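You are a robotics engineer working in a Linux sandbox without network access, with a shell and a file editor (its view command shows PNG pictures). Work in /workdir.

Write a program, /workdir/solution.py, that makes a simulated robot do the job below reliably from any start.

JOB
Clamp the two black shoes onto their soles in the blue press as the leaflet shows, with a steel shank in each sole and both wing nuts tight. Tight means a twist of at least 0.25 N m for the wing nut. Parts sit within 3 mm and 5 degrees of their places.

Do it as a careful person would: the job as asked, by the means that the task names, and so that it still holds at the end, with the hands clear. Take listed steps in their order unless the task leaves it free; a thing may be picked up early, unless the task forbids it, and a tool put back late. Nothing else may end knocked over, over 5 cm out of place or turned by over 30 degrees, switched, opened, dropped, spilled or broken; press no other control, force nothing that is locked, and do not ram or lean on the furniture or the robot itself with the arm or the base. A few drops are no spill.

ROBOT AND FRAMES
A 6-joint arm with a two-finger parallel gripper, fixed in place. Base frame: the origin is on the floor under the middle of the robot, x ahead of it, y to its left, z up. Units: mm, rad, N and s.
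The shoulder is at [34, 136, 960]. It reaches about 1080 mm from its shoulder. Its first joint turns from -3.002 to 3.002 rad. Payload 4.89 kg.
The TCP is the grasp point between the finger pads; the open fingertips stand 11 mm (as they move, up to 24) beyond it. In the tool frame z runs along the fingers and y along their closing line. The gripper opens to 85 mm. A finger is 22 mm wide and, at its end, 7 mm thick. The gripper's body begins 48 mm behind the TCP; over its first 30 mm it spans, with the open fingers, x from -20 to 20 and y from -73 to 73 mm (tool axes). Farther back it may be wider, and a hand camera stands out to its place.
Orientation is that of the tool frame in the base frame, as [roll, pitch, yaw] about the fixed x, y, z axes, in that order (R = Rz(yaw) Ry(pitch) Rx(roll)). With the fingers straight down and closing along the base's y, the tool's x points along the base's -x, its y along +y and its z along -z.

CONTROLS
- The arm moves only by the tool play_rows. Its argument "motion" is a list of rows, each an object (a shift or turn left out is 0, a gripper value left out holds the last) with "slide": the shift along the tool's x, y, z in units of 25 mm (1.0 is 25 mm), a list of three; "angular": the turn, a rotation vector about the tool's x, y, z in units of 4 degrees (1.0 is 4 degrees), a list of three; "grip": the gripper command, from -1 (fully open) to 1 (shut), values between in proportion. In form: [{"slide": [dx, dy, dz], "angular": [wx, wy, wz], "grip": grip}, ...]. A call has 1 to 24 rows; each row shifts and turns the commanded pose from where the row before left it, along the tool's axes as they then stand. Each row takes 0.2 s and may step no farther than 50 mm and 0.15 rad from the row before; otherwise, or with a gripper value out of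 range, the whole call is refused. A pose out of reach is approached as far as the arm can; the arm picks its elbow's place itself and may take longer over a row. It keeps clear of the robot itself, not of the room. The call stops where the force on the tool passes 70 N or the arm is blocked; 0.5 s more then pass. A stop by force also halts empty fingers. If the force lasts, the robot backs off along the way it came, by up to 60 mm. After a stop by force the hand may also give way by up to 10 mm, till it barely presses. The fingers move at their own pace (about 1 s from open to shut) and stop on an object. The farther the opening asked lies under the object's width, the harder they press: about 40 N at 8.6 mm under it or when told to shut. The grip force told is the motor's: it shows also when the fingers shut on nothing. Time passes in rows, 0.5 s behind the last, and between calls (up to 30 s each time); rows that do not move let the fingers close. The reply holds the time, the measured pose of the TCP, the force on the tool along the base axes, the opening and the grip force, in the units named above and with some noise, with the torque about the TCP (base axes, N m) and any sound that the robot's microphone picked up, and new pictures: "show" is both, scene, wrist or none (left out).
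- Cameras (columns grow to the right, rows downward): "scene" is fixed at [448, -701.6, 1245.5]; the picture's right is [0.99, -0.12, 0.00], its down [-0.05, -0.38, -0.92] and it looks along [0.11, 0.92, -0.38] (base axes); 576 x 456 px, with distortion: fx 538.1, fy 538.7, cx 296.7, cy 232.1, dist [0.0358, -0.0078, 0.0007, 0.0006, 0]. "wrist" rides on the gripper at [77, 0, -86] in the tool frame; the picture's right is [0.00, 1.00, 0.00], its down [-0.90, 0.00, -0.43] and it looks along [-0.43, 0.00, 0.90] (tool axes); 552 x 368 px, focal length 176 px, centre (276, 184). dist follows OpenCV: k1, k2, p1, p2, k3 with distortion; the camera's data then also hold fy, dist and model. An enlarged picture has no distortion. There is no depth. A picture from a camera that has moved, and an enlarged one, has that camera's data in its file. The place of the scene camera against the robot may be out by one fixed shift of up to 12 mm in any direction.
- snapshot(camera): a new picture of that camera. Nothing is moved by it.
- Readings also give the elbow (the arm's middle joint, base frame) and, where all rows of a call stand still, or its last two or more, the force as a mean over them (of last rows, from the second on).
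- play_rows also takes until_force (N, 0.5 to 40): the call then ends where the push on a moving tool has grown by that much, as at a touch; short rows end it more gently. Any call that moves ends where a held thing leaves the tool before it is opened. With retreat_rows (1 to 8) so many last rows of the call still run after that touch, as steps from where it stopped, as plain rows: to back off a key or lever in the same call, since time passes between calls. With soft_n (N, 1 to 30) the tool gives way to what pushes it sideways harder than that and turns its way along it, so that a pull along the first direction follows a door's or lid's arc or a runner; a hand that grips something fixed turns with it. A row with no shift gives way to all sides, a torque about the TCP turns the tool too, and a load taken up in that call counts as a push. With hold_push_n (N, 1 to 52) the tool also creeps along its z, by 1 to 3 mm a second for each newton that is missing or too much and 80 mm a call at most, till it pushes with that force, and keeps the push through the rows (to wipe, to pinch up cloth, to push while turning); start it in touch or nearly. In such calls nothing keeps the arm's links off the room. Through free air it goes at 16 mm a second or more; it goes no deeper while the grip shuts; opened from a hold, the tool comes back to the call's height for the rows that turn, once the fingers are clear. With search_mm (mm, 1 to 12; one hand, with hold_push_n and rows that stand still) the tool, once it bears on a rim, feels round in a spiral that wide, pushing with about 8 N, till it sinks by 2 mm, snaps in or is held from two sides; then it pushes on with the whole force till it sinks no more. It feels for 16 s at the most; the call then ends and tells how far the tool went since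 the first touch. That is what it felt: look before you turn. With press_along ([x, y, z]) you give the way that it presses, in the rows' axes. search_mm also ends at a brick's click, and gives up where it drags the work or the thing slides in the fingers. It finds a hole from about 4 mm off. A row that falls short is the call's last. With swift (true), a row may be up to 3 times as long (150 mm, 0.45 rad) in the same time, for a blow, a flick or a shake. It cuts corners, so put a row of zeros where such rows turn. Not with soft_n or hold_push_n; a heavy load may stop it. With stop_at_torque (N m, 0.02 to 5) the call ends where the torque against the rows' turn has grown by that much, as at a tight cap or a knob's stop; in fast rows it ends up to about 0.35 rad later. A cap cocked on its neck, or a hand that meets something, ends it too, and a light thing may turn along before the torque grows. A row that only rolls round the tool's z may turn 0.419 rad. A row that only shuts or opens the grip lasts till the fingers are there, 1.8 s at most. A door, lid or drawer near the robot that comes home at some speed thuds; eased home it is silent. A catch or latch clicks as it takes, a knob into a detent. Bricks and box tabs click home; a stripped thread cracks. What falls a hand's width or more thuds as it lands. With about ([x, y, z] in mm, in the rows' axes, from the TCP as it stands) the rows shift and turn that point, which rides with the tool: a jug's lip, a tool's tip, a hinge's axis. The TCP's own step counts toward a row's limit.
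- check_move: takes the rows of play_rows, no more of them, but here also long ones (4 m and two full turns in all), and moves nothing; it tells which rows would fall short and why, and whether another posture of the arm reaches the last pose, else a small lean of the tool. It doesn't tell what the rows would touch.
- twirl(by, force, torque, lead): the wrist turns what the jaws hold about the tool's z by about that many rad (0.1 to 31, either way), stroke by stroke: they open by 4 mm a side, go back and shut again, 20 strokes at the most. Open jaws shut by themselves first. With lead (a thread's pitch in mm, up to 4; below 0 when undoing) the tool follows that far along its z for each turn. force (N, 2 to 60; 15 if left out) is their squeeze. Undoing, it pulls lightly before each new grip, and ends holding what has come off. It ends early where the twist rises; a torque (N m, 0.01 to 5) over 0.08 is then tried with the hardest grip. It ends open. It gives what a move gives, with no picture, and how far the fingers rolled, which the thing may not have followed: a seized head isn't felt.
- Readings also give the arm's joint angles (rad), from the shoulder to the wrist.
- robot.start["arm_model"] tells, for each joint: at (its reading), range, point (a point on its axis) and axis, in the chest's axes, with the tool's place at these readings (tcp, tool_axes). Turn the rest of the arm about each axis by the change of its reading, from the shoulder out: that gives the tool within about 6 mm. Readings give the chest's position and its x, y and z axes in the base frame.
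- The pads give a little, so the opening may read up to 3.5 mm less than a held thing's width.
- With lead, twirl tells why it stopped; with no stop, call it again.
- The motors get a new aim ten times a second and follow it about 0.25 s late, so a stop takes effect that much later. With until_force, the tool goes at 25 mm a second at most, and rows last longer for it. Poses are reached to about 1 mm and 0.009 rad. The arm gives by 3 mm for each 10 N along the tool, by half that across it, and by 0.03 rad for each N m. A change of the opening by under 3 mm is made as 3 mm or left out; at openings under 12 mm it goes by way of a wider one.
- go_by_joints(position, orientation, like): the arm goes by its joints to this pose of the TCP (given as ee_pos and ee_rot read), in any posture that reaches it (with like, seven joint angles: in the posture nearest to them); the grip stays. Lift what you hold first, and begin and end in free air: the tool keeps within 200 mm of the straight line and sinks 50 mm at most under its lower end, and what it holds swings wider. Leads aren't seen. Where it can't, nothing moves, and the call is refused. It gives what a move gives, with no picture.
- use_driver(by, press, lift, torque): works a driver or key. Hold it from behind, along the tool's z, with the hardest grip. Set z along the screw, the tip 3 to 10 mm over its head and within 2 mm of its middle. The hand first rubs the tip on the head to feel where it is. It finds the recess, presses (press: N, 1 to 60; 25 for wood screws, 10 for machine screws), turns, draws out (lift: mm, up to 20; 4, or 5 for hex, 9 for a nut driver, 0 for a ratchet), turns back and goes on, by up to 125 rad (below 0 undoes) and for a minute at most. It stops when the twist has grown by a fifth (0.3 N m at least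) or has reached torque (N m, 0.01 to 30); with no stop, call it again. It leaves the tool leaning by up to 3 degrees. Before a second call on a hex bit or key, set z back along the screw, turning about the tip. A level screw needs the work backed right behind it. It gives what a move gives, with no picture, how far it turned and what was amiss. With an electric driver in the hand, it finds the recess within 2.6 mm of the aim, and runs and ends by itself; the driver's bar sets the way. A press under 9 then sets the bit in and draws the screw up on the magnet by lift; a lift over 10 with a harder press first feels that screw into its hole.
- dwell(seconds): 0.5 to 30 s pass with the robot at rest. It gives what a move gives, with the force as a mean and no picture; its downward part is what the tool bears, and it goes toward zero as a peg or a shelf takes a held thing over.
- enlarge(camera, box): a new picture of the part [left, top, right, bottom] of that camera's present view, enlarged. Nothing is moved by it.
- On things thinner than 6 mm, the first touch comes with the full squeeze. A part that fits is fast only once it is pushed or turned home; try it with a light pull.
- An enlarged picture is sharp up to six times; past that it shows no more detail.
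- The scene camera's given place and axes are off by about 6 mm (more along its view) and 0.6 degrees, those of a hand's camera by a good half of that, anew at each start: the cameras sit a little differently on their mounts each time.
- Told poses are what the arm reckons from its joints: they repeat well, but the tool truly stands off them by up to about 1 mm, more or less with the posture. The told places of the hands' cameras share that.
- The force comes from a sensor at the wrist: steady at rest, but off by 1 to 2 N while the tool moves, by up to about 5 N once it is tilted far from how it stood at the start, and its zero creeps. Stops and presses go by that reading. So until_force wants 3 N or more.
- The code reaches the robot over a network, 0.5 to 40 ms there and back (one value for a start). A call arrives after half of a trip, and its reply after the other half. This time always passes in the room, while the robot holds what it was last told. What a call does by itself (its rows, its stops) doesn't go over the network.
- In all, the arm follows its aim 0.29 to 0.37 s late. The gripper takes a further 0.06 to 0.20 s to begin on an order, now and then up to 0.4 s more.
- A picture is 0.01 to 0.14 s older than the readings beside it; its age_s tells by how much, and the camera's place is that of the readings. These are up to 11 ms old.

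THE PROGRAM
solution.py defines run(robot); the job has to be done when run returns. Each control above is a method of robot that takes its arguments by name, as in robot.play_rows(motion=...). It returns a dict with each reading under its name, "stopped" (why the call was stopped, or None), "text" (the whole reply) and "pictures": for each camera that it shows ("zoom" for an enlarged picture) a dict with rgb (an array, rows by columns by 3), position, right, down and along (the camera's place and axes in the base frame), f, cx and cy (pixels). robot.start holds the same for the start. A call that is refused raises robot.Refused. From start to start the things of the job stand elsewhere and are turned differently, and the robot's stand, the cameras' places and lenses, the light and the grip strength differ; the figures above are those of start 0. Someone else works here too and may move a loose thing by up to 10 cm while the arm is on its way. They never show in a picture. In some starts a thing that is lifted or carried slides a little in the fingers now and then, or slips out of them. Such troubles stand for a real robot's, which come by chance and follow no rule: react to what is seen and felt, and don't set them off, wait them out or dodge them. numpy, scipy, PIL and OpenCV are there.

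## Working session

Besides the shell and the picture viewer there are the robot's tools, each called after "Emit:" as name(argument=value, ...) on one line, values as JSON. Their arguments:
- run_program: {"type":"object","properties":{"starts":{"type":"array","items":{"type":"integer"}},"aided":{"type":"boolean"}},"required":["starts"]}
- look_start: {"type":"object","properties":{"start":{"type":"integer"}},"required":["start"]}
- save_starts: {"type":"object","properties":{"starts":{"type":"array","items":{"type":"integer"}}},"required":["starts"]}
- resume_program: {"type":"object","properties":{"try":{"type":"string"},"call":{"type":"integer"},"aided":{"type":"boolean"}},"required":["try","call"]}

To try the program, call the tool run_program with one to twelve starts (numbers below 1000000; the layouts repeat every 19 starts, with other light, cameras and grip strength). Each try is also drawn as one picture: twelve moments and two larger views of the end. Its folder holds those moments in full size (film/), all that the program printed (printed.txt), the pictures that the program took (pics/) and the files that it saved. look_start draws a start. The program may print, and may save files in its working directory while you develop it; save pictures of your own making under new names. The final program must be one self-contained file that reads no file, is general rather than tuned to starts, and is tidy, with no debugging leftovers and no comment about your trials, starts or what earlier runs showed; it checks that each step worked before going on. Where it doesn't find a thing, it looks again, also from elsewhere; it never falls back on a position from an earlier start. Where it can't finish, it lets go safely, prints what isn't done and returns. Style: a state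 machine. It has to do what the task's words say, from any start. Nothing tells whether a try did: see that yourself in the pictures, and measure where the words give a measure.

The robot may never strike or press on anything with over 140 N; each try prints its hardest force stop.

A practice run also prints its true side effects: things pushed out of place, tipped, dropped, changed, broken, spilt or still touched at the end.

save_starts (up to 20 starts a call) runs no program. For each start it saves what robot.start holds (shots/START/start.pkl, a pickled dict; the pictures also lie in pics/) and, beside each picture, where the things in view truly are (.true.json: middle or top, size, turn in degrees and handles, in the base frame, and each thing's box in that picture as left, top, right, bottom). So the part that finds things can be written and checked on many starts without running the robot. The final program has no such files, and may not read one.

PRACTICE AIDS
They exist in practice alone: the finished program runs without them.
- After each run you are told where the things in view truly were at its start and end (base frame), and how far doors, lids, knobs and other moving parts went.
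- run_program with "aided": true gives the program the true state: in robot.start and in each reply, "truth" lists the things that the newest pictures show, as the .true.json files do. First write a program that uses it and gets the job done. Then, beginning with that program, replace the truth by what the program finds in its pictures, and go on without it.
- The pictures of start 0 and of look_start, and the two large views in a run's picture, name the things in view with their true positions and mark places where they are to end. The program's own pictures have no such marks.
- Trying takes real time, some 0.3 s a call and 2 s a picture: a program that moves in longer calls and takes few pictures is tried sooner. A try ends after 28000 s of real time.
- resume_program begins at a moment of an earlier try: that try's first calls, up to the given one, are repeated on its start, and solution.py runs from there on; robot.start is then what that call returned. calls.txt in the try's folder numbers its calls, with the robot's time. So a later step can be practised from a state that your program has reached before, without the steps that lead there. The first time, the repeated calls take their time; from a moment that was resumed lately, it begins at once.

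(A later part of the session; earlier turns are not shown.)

View /workdir/v/a.png

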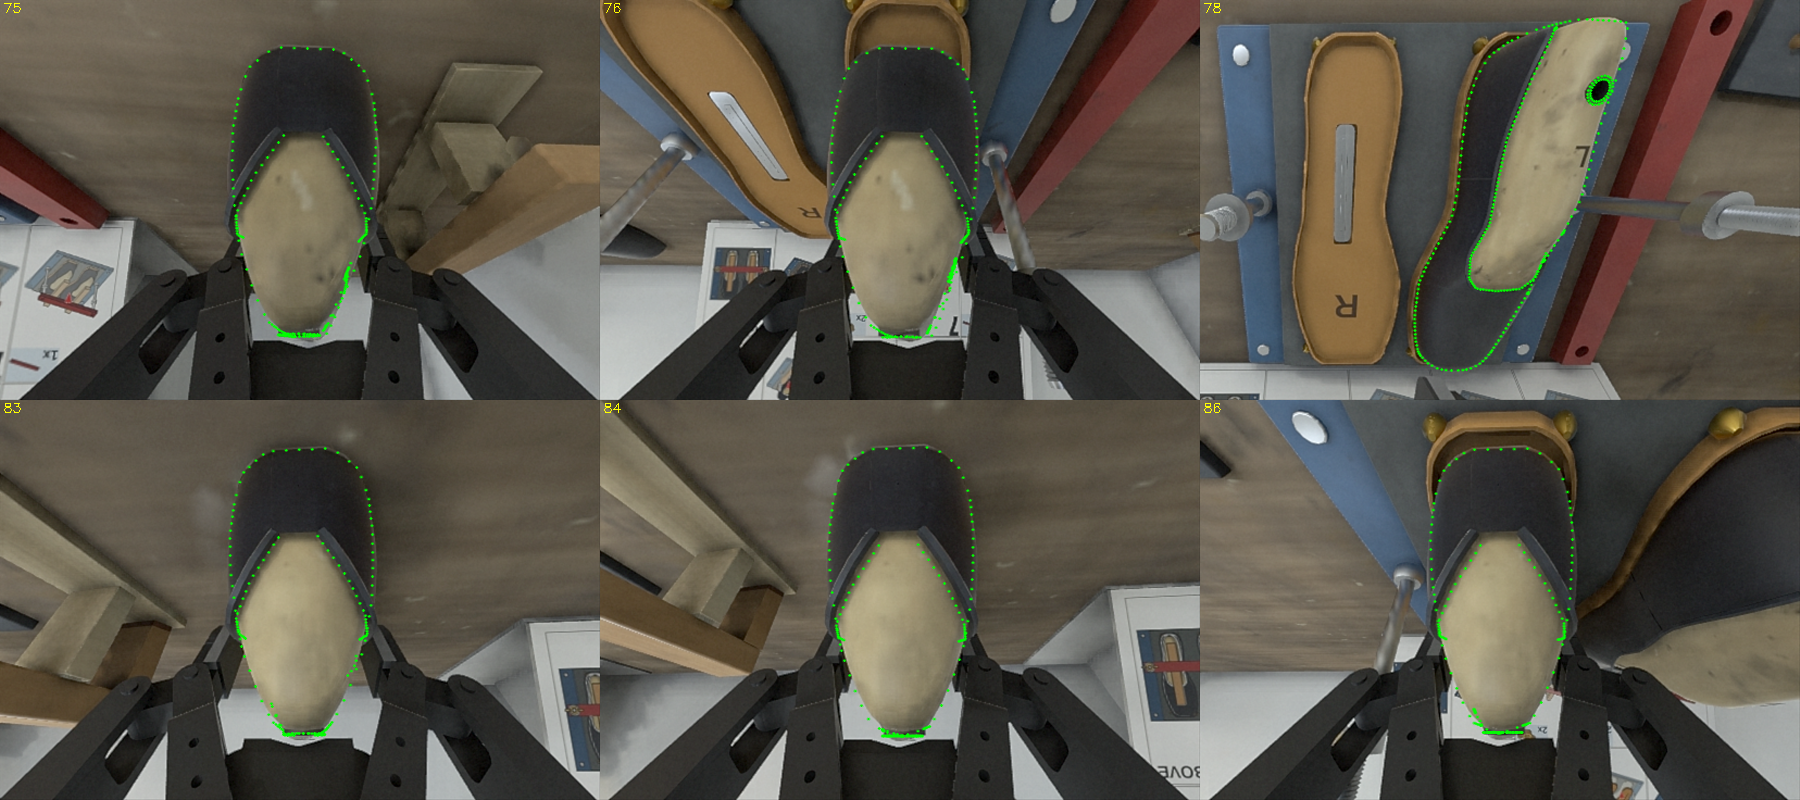

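```bash
cd /workdir; ls; wc -l src/*
```

```text
foot.npy
pics
runs
shoe.npy
shoeviews.pkl
shots
solution.py
src
start0
survey.pkl
tools
v
views.pkl
  104 src/a_base.py
  168 src/b_arm.py
  152 src/c_shapes.py
  187 src/d_parts.py
  293 src/e_vision.py
   93 src/f_bench.py
  202 src/g_plan.py
  301 src/h_worker.py
  205 src/i_job.py
 1705 total
```

```bash
cd /workdir; cat src/a_base.py src/b_arm.py src/c_shapes.py src/d_parts.py
```

```text
"""Clamps a pair of shoes onto their soles in the sole press.

Lengths are in mm and poses are 4 x 4 matrices. Once the press is found, all poses are
given in the bench frame: its origin lies on the bench top under the middle of the press,
x runs from the heels to the toes, y to the left and z up.
"""
import copy
import enum
import functools
import itertools

import cv2
import numpy as np
from scipy.spatial import ConvexHull
from scipy.spatial.transform import Rotation

EX, EY, EZ = np.eye(3)


class Retry(Exception):
    """A step did not work, and the state of the job has to be looked at again."""


# ---------------------------------------------------------------- poses

def shift(x=0.0, y=0.0, z=0.0):
    pose = np.eye(4)
    pose[:3, 3] = x, y, z
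    return pose


def spin(rotvec):
    pose = np.eye(4)
    pose[:3, :3] = cv2.Rodrigues(np.array(rotvec, float))[0]
    return pose


def turn(axis, degrees):
    return spin(np.radians(degrees) * np.asarray(axis))


def flat(x, y, z=0.0, yaw=0.0):
    return shift(x, y, z) @ turn(EZ, yaw)


def inv(pose):
    back = np.eye(4)
    back[:3, :3] = pose[:3, :3].T
    back[:3, 3] = -pose[:3, 3] @ pose[:3, :3]
    return back


def apply(pose, points):
    return np.asarray(points, float) @ pose[:3, :3].T + pose[:3, 3]


def rotvec_of(matrix):
    return Rotation.from_matrix(matrix[:3, :3]).as_rotvec()


def nudged(pose, delta):
    """The pose shifted by delta[:3] and turned about its own origin by delta[3:]."""
    moved = spin(delta[3:]) @ pose
    moved[:3, 3] = pose[:3, 3] + delta[:3]
    return moved


def difference(start, goal):
    """The delta for which nudged(start, delta) is the goal."""
    return np.r_[goal[:3, 3] - start[:3, 3], rotvec_of(goal[:3, :3] @ start[:3, :3].T)]


def apart(a, b):
    """Distance in mm and angle in degrees between two poses."""
    delta = difference(a, b)
    return np.linalg.norm(delta[:3]), np.degrees(np.linalg.norm(delta[3:]))


def yaw_of(pose):
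    return np.degrees(np.arctan2(pose[1, 0], pose[0, 0]))


def tilt_of(pose):
    return np.degrees(np.arccos(np.clip(pose[2, 2], -1, 1)))


def heading_of(tool):
    """The yaw of a hand with its fingers down, as hand() takes it."""
    return np.degrees(np.arctan2(-tool[0, 1], tool[1, 1]))


def wrap(degrees, period=360.0):
    return (degrees + period / 2) % period - period / 2


def unit(vectors):
    vectors = np.asarray(vectors, float)
    return vectors / np.maximum(np.linalg.norm(vectors, axis=-1, keepdims=True), 1e-9)


def hand(x, y, z, yaw=0.0, pitch=0.0, roll=0.0):
    """A tool pose with the fingers down. At yaw 0 they close along y and the camera is on
    the -x side; pitch leans the hand toward its camera, and roll toward its -y finger."""
    return flat(x, y, z, yaw) @ turn(EX, roll) @ turn(EY, 180 - pitch)


# ---------------------------------------------------------------- the arm

FULL_OPENING = 85.0


def fingertip(opening):
    """How far the fingertips stand beyond the TCP at this opening."""
    return np.sqrt(57.5 ** 2 - (opening / 2 - 5.6) ** 2) - 33.0


class Kinematics:
    """The arm's chain, from robot.start["arm_model"], in the base frame."""

    SPARE = np.array([0.1, 0.1, 0.25, 0.1, 0.1, 0.1])

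    def __init__(self, start):
        model = start["arm_model"]
        chest = shift(*start["chest position"])
        chest[:3, :3] = np.array(start["chest axes"]).T
        self.zero = np.array(model["at"])
        self.limits = np.array(model["range"])
        self.joints = np.flatnonzero(self.limits[:, 1] > self.limits[:, 0])
        self.points = apply(chest, model["point"])
        self.axes = unit(np.array(model["axis"]) @ chest[:3, :3].T)
        tool = shift(*model["tcp"])
        tool[:3, :3] = Rotation.from_matrix(np.array(model["tool_axes"]).T).as_matrix()
        self.tool = chest @ tool

    def forward(self, angles):
        """The tool's pose, and a point on each joint's axis with that axis."""
        chain, points, axes = np.eye(4), [], []
        for j in self.joints:
            points.append(apply(chain, self.points[j]))
            axes.append(chain[:3, :3] @ self.axes[j])
            link = spin(self.axes[j] * (angles[j] - self.zero[j]))
            link[:3, 3] = self.points[j] - link[:3, :3] @ self.points[j]
            chain = chain @ link
        return chain @ self.tool, np.array(points), np.array(axes)

    def solve(self, goal):
        """Joint angles that reach the goal with room to spare, the elbow up, or None."""
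        angles = self.zero.copy()
        there, here = (pose[:3, 3] - self.points[0] for pose in (goal, self.tool))
        angles[0] += np.arctan2(np.cross(here, there)[2], here[:2] @ there[:2])
        angles[-1] += np.radians(yaw_of(inv(self.forward(angles)[0]) @ goal))
        for _ in range(14):
            tool, points, axes = self.forward(angles)
            error = difference(tool, goal) * [1, 1, 1, 300, 300, 300]
            if np.linalg.norm(error) < 1:
                angles[-1] = wrap(angles[-1], 2 * np.pi)
                low, high = self.limits[self.joints].T
                moving = angles[self.joints]
                inside = np.all((moving > low + self.SPARE) & (moving < high - self.SPARE))
                wrist_bent = np.linalg.norm(np.cross(axes[3], axes[5])) > 0.45
                return angles if inside and wrist_bent else None
            jacobian = np.c_[np.cross(axes, tool[:3, 3] - points), 300 * axes].T
            step = np.linalg.solve(jacobian.T @ jacobian + 25 * np.eye(6), jacobian.T @ error)
            angles[self.joints] += step * min(1.0, 0.5 / np.abs(step).max())
        return None


class Arm:
    """Moves the tool to poses in the bench frame and keeps the newest readings.

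    Rows add to the arm's aim, about which the measured pose scatters, so the aim is
    followed with a Kalman filter."""

    SCATTER = np.diag(np.r_[[0.35] * 3, [0.003] * 3] ** 2)

    def __init__(self, robot):
        self.robot = robot
        self.kinematics = Kinematics(robot.start)
        self.frame = np.eye(4)
        self.reading = robot.start
        self.aim, self.doubt = self.pose, self.SCATTER

    @property
    def pose(self):
        told = shift(*self.reading["ee_pos"])
        told[:3, :3] = Rotation.from_euler("xyz", self.reading["ee_rot"]).as_matrix()
        return inv(self.frame) @ told

    @property
    def angles(self):
        return np.array(self.reading["joint angles"])

    @property
    def opening(self):
        return self.reading["width"]

    @property
    def force(self):
        told = self.reading.get("mean force", self.reading["contact_force"])
        return np.array(told) @ self.frame[:3, :3]

    @property
    def torque(self):
        return np.array(self.reading["torque"]) @ self.frame[:3, :3]

    def reach(self, pose):
        """The last joint's angle and the wrist's bodies at a pose, or None if it is out of reach."""
        angles = self.kinematics.solve(self.frame @ pose)
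        if angles is None:
            return None
        joints = apply(inv(self.frame), self.kinematics.forward(angles)[1])
        forearm = joints[3] + 0.3 * (joints[2] - joints[3])
        return angles[-1], [(PALM, pose), *((WRIST, shift(*point)) for point in (forearm, *joints[3:5]))]

    def move_frame(self, change):
        self.frame, self.aim = self.frame @ change, inv(change) @ self.aim

    def play(self, rows, aim, **options):
        """Plays rows that lead to the aim. Returns why the arm stopped early, or None."""
        self.reading = self.robot.play_rows(motion=rows, **options)
        stopped = self.reading["stopped"]
        distance, angle = apart(aim, self.pose)
        if stopped or "hold_push_n" in options or distance > 8 or angle > 2:
            self.aim, self.doubt = self.pose, 9 * self.SCATTER
            return stopped or (None if "hold_push_n" in options else "fell short")
        lever = np.eye(6)
        lever[:3, 3:] = np.cross(aim[:3, 3] - self.aim[:3, 3], np.eye(3))
        doubt = lever @ self.doubt @ lever.T + 0.02 * self.SCATTER
        if max(apart(aim, self.aim)) > 2:
            gain = doubt @ np.linalg.inv(doubt + self.SCATTER)
            aim, doubt = nudged(aim, gain @ difference(aim, self.pose)), doubt - gain @ doubt
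        self.aim, self.doubt = aim, doubt
        return None

    def move(self, *poses, step=45.0, turn_step=0.14, opening=None, **options):
        """Straight moves through the poses. Returns why the arm stopped early, or None."""
        stations = list(subdivide(self.aim, poses, step, turn_step))
        for first in range(0, len(stations), 24):
            batch = stations[first:first + 24]
            rows = rows_through(self.aim, batch)
            if opening is not None:
                rows[0]["grip"] = grip_value(opening)
            stopped = self.play(rows, batch[-1], **options)
            if stopped:
                return stopped
        return None

    def grip(self, opening):
        self.play([{"grip": grip_value(opening)}, {}, {}], self.aim)

    def rest(self):
        self.play([{}, {}, {}], self.aim)


def rows_through(here, poses):
    steps = [inv(a) @ b for a, b in zip([here, *poses], poses)]
    return [{"slide": np.round(step[:3, 3] / 25, 6).tolist(),
             "angular": np.round(np.degrees(rotvec_of(step)) / 4, 6).tolist()} for step in steps]


def grip_value(opening):
    return float(np.clip(1 - 2 * opening / FULL_OPENING, -1, 1))


def subdivide(here, poses, step, turn_step):
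    for goal in poses:
        delta = difference(here, goal)
        count = int(max(1, np.ceil(np.linalg.norm(delta[:3]) / step),
                        np.ceil(np.linalg.norm(delta[3:]) / min(turn_step, 0.5))))
        for k in range(1, count + 1):
            yield nudged(here, delta * k / count)
        here = goal


# ---------------------------------------------------------------- shapes

def circle(radius, x=0.0, y=0.0, corners=24):
    angles = (np.arange(corners) + 0.5) * 2 * np.pi / corners
    return np.c_[np.cos(angles), np.sin(angles)] * radius / np.cos(np.pi / corners) + [x, y]


def rectangle(x0, x1, y0, y1):
    return np.array([[x0, y0], [x1, y0], [x1, y1], [x0, y1]], float)


def inset(outline, depth):
    """An anticlockwise outline moved inward."""
    tangents = unit(unit(np.roll(outline, -1, axis=0) - outline) + unit(outline - np.roll(outline, 1, axis=0)))
    return outline + depth * tangents[:, ::-1] * [-1, 1]


def along(a, b, spacing):
    count = max(1, int(round(np.linalg.norm(b - a) / spacing)))
    return a + (b - a) * ((np.arange(count) + 0.5) / count)[:, None]


class Shape:
    """A thing's edges, as points with a tangent and the normals of the two faces that meet
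    there, the convex solids that fill it, as sets of planes, and its colours."""

    def __init__(self, spacing, hiding=True):
        self.spacing, self.hiding = spacing, hiding
        self.edges = np.zeros((0, 4, 3))
        self.creased = np.zeros(0, bool)
        self.solids = []
        self.tints, self.skin = (), np.zeros((0, 3))

    @property
    def points(self):
        return self.edges[:, 0]

    def bounds(self):
        return np.array([self.points.min(axis=0), self.points.max(axis=0)])

    def ball(self):
        middle = self.bounds.mean(axis=0)
        return middle, np.linalg.norm(self.points - middle, axis=1).max()

    def painted(self, skin, *tints):
        """Sets the thing's colours, and points at which they show."""
        self.skin, self.tints = np.array(skin, float), tints
        return self

    def edge(self, a, b, face, other_face, creased=True, pose=np.eye(4)):
        points = apply(pose, along(a, b, self.spacing))
        vectors = unit([b - a, face, other_face]) @ pose[:3, :3].T
        rows = np.concatenate([points[:, None], np.tile(vectors, (len(points), 1, 1))], axis=1)
        self.edges = np.concatenate([self.edges, rows])
        self.creased = np.r_[self.creased, [creased] * len(points)]

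    def ring(self, outline, z, face=EZ, wall=1.0, pose=np.eye(4)):
        """A closed edge, anticlockwise; with wall=0 it shows only from the side of its face."""
        corners = np.c_[outline, np.broadcast_to(z, len(outline))]
        for a, b in zip(corners, np.roll(corners, -1, axis=0)):
            side = wall * unit(np.cross(b - a, EZ)) + (1 - wall) * face
            self.edge(a, b, face, side, pose=pose)
        return self

    def fill(self, outline, z0, z1, pose=np.eye(4)):
        corners = np.c_[outline, np.zeros(len(outline))]
        normals = np.r_[unit(np.cross(np.roll(corners, -1, axis=0) - corners, EZ)), [EZ, -EZ]]
        anchors = apply(pose, np.r_[corners, [EZ * z1, EZ * z0]])
        normals = normals @ pose[:3, :3].T
        self.solids.append(np.c_[normals, -np.sum(normals * anchors, axis=1)])
        return self

    def prism(self, outline, z0, z1, pose=np.eye(4)):
        self.ring(outline, z1, EZ, pose=pose).ring(outline, z0, -EZ, pose=pose)
        corners = np.c_[outline, np.zeros(len(outline))]
        walls = unit(np.cross(np.roll(corners, -1, axis=0) - corners, EZ))
        if z1 - z0 > 1.5 * self.spacing:
            for corner, wall, previous in zip(corners, walls, np.roll(walls, 1, axis=0)):
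                self.edge(corner + EZ * z0, corner + EZ * z1, wall, previous, wall @ previous < 0.5, pose)
        return self.fill(outline, z0, z1, pose)

    def box(self, x0, x1, y0, y1, z0, z1):
        return self.prism(rectangle(x0, x1, y0, y1), z0, z1)

    def loft(self, sections):
        """A smooth skin over a row of arches."""
        faces = unit(np.cross(sections[1:, :-1] - sections[:-1, 1:], sections[:-1, :-1] - sections[1:, 1:]))
        faces = np.pad(faces, ((1, 1), (1, 1), (0, 0)))
        faces[0], faces[-1], faces[:, 0], faces[:, -1] = -EX, EX, -EZ, -EZ
        for i, j in np.ndindex(sections.shape[:2]):
            if i + 1 < len(sections):
                self.edge(sections[i, j], sections[i + 1, j], faces[i + 1, j], faces[i + 1, j + 1], False)
            if j + 1 < sections.shape[1]:
                self.edge(sections[i, j], sections[i, j + 1], faces[i, j + 1], faces[i + 1, j + 1], False)
        for arch, face in ((sections[0], -EX), (sections[-1], EX)):
            self.edge(arch[0], arch[-1], face, -EZ, False)
        for pair in zip(sections[:, ::2], sections[1:, ::2]):
            self.solids.append(ConvexHull(np.concatenate(pair)).equations + [0, 0, 0, 1])
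        return self

    def narrowed(self, share):
        """The shape with its edges squeezed along y."""
        narrow = copy.copy(self)
        narrow.edges = self.edges * [1, share, 1]
        return narrow

    def distance(self, points):
        """A lower bound of the points' distance from the solids; negative inside."""
        nearest = np.full(len(points), np.inf)
        for planes in self.solids:
            nearest = np.minimum(nearest, (points @ planes[:, :3].T + planes[:, 3]).max(axis=1))
        return nearest

    def hides(self, eye, points, margin=-0.3):
        """Which of the points the solids, grown by the margin, hide from the eye."""
        hidden = np.zeros(len(points), bool)
        for planes in self.solids:
            outside = planes[:, :3] @ eye + planes[:, 3] - margin
            slope = (points - eye) @ planes[:, :3].T + 1e-9
            crossing = -outside / slope
            enter = np.where(slope < 0, crossing, 0).max(axis=1)
            leave = np.where(slope > 0, crossing, 1).min(axis=1)
            hidden |= np.maximum(enter, 0) < np.minimum(leave, 1)
        return hidden

    def seen_from(self, eye):
        """The edges that show from the eye, and which of them are outlines."""
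        facing = np.einsum("nij,nj->ni", self.edges[:, 2:], eye - self.points) > 0
        outline = facing[:, 0] != facing[:, 1]
        shown = np.flatnonzero(outline | (facing[:, 0] & self.creased))
        shown = shown[~self.hides(eye, self.points[shown])]
        return self.edges[shown], outline[shown]


def clearance(bodies, obstacles, enough):
    """The least gap between two lists of (shape, pose), up to enough."""
    least = enough
    for (body, body_pose), (obstacle, obstacle_pose) in itertools.product(bodies, obstacles):
        relative = inv(obstacle_pose) @ body_pose
        span = np.linalg.norm(apply(relative, body.ball[0]) - obstacle.ball[0])
        if span > body.ball[1] + obstacle.ball[1] + least:
            continue
        for solid, points in ((obstacle, apply(relative, body.points)),
                              (body, apply(inv(relative), obstacle.points))):
            near = np.all((points > solid.bounds[0] - enough) & (points < solid.bounds[1] + enough), axis=1)
            if near.any():
                least = min(least, solid.distance(points[near]).min())
    return least


# ---------------------------------------------------------------- the things

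BENCH_HEIGHT = 740.0
BENCH_FRONT, BENCH_BACK, BENCH_SIDE = -165.0, 335.0, 562.0
PLATE_TOP, PAD_TOP, COLLAR_TOP, STUD_TOP = 16.0, 22.1, 119.4, 154.0
STUD_X, STUD_Y, SOLE_Y = -19.8, 116.15, 50.0
SOLE_FLOOR, SOLE_RIM, SOLE_WAIST, GUIDE_HEIGHT = 6.0, 11.7, 59.6, 11.0
RECESS = np.array([-30.4, 3.4, 3.0])
LAST_HOLE = np.array([-72.0, 0.0, 75.0])
SADDLE_PIN_X, SADDLE_BAR_Z = -70.0, 15.2
REST_TOP = 51.5
THREAD_PITCH = 1.5
UPRIGHT = turn(EX, 90)

# Colours as log(red / green) and log(green / blue), against the footprints on the press.
GUM, BRASS, RED = (0.33, 0.55), (0.22, 0.8), (0.81, 0.01)
DARK_WOOD, PALE_WOOD, GREY = (0.25, 0.34), (0.1, 0.23), (-0.03, -0.08)

# The left sole and shoe; the right ones are their mirror images.
SOLE_OUTLINE = np.array([
    [113.2, 16.5], [108.0, 24.2], [92.0, 30.8], [75.9, 35.8], [56.0, 39.8], [39.0, 41.8],
    [25.1, 40.5], [9.0, 37.8], [-10.0, 33.2], [-30.0, 31.7], [-61.8, 29.1], [-81.1, 29.9],
    [-93.8, 27.7], [-102.1, 24.8], [-109.4, 18.7], [-112.7, 11.1], [-112.7, -11.2],
    [-109.4, -18.7], [-102.0, -24.8], [-93.9, -27.6], [-82.1, -29.8], [-66.0, -29.4],
    [-30.0, -25.6], [-17.0, -25.1], [-8.0, -26.7], [10.2, -33.6], [26.1, -39.3], [39.1, -42.7],
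    [56.0, -42.9], [74.0, -41.5], [92.9, -37.7], [102.1, -35.0], [111.2, -29.2], [113.2, -24.7]])
GUIDE_PINS = np.array([[-110.0, 22.5], [-110.0, -22.5], [102.5, 30.5], [105.5, -36.5]])
# The x and height of each cross-section, and how far its profile is the toe's rather than the heel's.
SHOE_SECTIONS = np.array([
    [-109.6, 27.4, 0], [-104, 51.1, 0], [-96, 72.4, -0.1], [-82, 75, 0], [-58, 75, -0.05], [-28, 75, 0],
    [-10, 69.9, 0.1], [10, 56.9, 0.35], [25, 47.9, 0.55], [39, 39.2, 1.1], [70, 30.5, 1.05],
    [92, 29.2, 1.1], [103, 24.7, 1.2], [109.7, 20.6, 1.05]])
# A share of the height, and the shares of the width there at the heel and at the toe.
SHOE_PROFILE = np.array([[0, 0.98, 0.99], [0.1, 1, 1], [0.35, 0.92, 0.97], [0.55, 0.8, 0.93], [0.75, 0.62, 0.77],
                         [0.9, 0.4, 0.6], [0.975, 0.255, 0.28], [1, 0, 0]])
SHOE_TOPLINE = np.array([
    [-105.6, -4.0, 37.6], [-101.5, -10.7, 47.9], [-94.4, -15.0, 53.2], [-80.4, -18.3, 51.9],
    [-56.1, -19.2, 44.2], [-22.0, -16.4, 41.0], [-11.4, -16.6, 42.5], [9.4, -22.0, 38.9],
    [23.4, -21.0, 41.6], [30.2, -15.1, 41.8], [32.1, -0.4, 41.6], [30.3, 15.2, 41.9],
    [23.2, 22.8, 41.3], [7.9, 26.6, 39.0], [-10.6, 23.9, 42.1], [-29.3, 23.5, 41.1],
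    [-55.7, 19.9, 44.6], [-83.4, 17.7, 52.1], [-94.4, 15.0, 53.2], [-101.5, 10.7, 47.9],
    [-105.6, 4.0, 37.6]])


def sided(outline, side):
    """The outline of a left thing for side 1, its mirror image for side -1."""
    mirrored = np.array(outline, float)[::side]
    mirrored[:, 1] *= side
    return mirrored


def press_shape():
    shape = Shape(4).box(-123.6, 123.6, -135.9, 135.9, 0, PLATE_TOP - 0.8)
    shape.box(-122, 122, -101.9, 101.9, PLATE_TOP, PAD_TOP - 0.4)
    for side in (1, -1):
        shape.ring(sided(SOLE_OUTLINE + [0, SOLE_Y], side), PAD_TOP, wall=0)
        for x, y in sided(GUIDE_PINS + [0, SOLE_Y], side):
            shape.fill(circle(4.3, x, y, 6), PAD_TOP - 2, PAD_TOP + GUIDE_HEIGHT)
        for x in (-108.4, 108.4):
            shape.ring(circle(5.2, x, side * 121, 12), PLATE_TOP + 1.5, wall=0)
        for radius, z0, z1 in ((8.7, PLATE_TOP, 26.2), (4.9, 26.2, STUD_TOP - 1), (10.5, 109.4, COLLAR_TOP)):
            shape.prism(circle(radius, STUD_X, side * STUD_Y, 16), z0, z1)
    return shape


def sole_shape(side):
    outline = inset(sided(SOLE_OUTLINE, side), -0.6) - [0.25, 0]
    shape = Shape(3, hiding=False).ring(outline, SOLE_RIM).ring(outline, 0, -EZ)
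    shape.ring(inset(outline, 1.3), SOLE_RIM, wall=0)
    shape.spacing = 1.5
    shape.ring(sided(rectangle(-38.9, 38.9, -7.2, 7.2) + RECESS[:2], side), SOLE_FLOOR + 0.5, wall=0)
    for half in (outline[outline[:, 0] < 0], outline[outline[:, 0] > -12]):
        shape.fill(half[ConvexHull(half).vertices], 0, SOLE_FLOOR)
    return shape.painted(np.c_[0.85 * outline, np.full(len(outline), SOLE_FLOOR)], GUM)


def shoe_shape(side):
    outline = inset(SOLE_OUTLINE, 3.3) - [0.25, 0]
    up, heel, toe = np.r_[SHOE_PROFILE, SHOE_PROFILE[-2::-1] * [1, -1, -1]].T
    arches = []
    for x, height, blend in SHOE_SECTIONS:
        left = np.interp(x, *outline[outline[:, 1] > 0][::-1].T)
        right = np.interp(x, *outline[outline[:, 1] < 0].T)
        across = (left + right + (left - right) * (heel + blend * (toe - heel))) / 2
        arches.append(sided(np.c_[x * np.where(up > 0, 1, 0.993), across, height * up], side))
    shape = Shape(4).loft(np.array(arches))
    shape.spacing = 2
    topline = sided(SHOE_TOPLINE, side)
    for a, b in zip(topline, np.roll(topline, -1, axis=0)):
        face = unit(np.cross(b - a, EZ)) + 2 * EZ
        shape.edge(a, b, face, face)
    for radius in (4, 5.2):
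        shape.ring(circle(radius, *LAST_HOLE[:2]), LAST_HOLE[2], wall=0)
    return shape.painted(np.linspace([-90, 0, 50], [100, 0, 15], 20), GREY, PALE_WOOD)


def shank_shape():
    corner = np.array([[38.3, 2.3], [37.1, 5.2], [34.2, 6.38]])
    half = np.r_[corner, (corner * [-1, 1])[::-1]]
    outline = np.r_[half, -half]
    shape = Shape(2).ring(outline, 2.2).ring(outline, 0, -EZ, wall=0).fill(outline, 0, 2.2)
    return shape.painted(np.linspace([-34, -3, 2], [34, 3, 2], 20), GREY)


def saddle_shape():
    shape = Shape(3).box(-83.8, 83.8, -11.9, 11.9, SADDLE_BAR_Z, 31)
    shape.prism(np.array([[67.7, -28], [83.8, -30.8], [83.8, SADDLE_BAR_Z], [67.7, SADDLE_BAR_Z]]),
                -11.9, 11.9, UPRIGHT)
    shape.prism(circle(3.5, SADDLE_PIN_X, 0, 8), -1, SADDLE_BAR_Z)
    skin = np.r_[np.linspace([-78, 0, 23], [76, 0, 23], 16), np.linspace([76, 0, 10], [76, 0, -22], 8)]
    return shape.painted(skin, DARK_WOOD)


def beam_shape():
    shape = Shape(3).box(-131.1, 131.1, -14, 14, -9, 9)
    for x, z in itertools.product((-STUD_Y, STUD_Y), (-9, 9)):
        shape.ring(circle(5.8, x), z, np.sign(z) * EZ, wall=0)
    return shape.painted(np.linspace([-105, -8, 0], [105, 8, 0], 20), RED)


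def washer_shape():
    shape = Shape(1.5).prism(circle(14, corners=32), 0, 2).ring(circle(5.4), 2, wall=0)
    return shape.painted(np.c_[circle(10), np.full(24, 2)], GREY)


def nut_shape():
    shape = Shape(1.5).prism(circle(10.47), 0, 11.2).ring(circle(5.25), 11.2, wall=0)
    shape.ring(circle(5.25), 0, -EZ, wall=0)
    wing = np.array([[9.8, 2.6], [18.8, 5.5], [22.6, 18.2], [21.7, 21.3], [12.8, 21.3], [9.7, 11.4]])
    for yaw in (0, 180):
        shape.prism(wing, -2.05, 2.05, turn(EZ, yaw) @ UPRIGHT)
    return shape.painted(np.c_[circle(7.8), np.full(24, 10)], BRASS)


def board_shape():
    shape = Shape(4).box(-110, 110, -28, 28, 0, 6)
    shape.prism(circle(3.9, 83.2, 0, 8), 6, 15).prism(circle(3.9, 18, 0, 8), 6, 24)
    return shape.painted(np.c_[circle(1) * [100, 24], np.full(24, 6)], GREY)


def rest_shape():
    shape = Shape(4).box(-86, 86, -20, 20, 0, 5)
    shape.box(-58, -46, -16.3, 16.3, 5, REST_TOP).box(34, 46, -16.3, 16.3, 5, REST_TOP)
    return shape.painted(np.c_[circle(1) * [80, 16], np.full(24, 5)], PALE_WOOD)


def room_shape():
    """The walls, the leaflet on its stand, and the fixture on the right of the work place."""
    shape = Shape(500).box(BENCH_BACK, 900, -2000, 900, -700, 1500).box(-2000, 900, BENCH_SIDE, 900, -700, 1500)
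    shape.spacing = 15
    shape.prism(np.array([[131, 0], [325, 0], [262, 270], [250, 270]]), -213, 213, UPRIGHT)
    return shape.box(-125, 110, -900, -563, 0, 10).box(-95, 110, -900, -580, 10, 105)


@functools.cache
def fingers_shape(opening):
    tip, inner = fingertip(opening), opening / 2
    knuckle = 62 + 12 * opening / FULL_OPENING
    shape = Shape(5)
    across = turn(EZ, 90) @ UPRIGHT
    for pose in (across, turn(EZ, 180) @ across):
        shape.prism(np.array([[0, 0], [0, -38], [14, -38], [13, -24], [7.3, 0]]) + [inner, tip], -11, 11, pose)
        shape.prism(np.array([[2, -38], [2, -52], [32, -58], [32, -47], [14, -35]]) + [inner, tip], -14, 14, pose)
        shape.prism(np.array([[inner + 2, tip - 39], [min(inner, 7), -85], [knuckle, -92], [knuckle, -58],
                              [inner + 31, tip - 47]]), -19.5, 19.5, pose)
    return shape.box(-20, 20, -14, 14, -75, -53).prism(circle(37.5, corners=12), -100, -70)


def palm_shape():
    shape = Shape(12).prism(circle(42, corners=12), -140, -70).prism(circle(45, corners=12), -290, -140)
    return shape.box(-64, -40, -25, 25, -140, -80).box(40, 102, -22, 22, -128, -88)


def finger_edges():
    """The outlines of the open finger pads as the hand's camera sees them, in the tool frame."""
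    shape = Shape(1)
    for side in (1, -1):
        for a, b in (([-10.4, 42.6, -12], [-10.4, 42.6, 8]), ([-8, 42.6, 10.65], [7, 42.6, 10.65]),
                     ([9, 44, 10.65], [9, 48.5, 10.65])):
            shape.edge(*sided([a, b], side), EZ, EZ)
    return shape.edges


PRESS, ROOM, PALM = press_shape(), room_shape(), palm_shape()
WRIST = Shape(20).prism(circle(50, corners=8), -50, 50)
```

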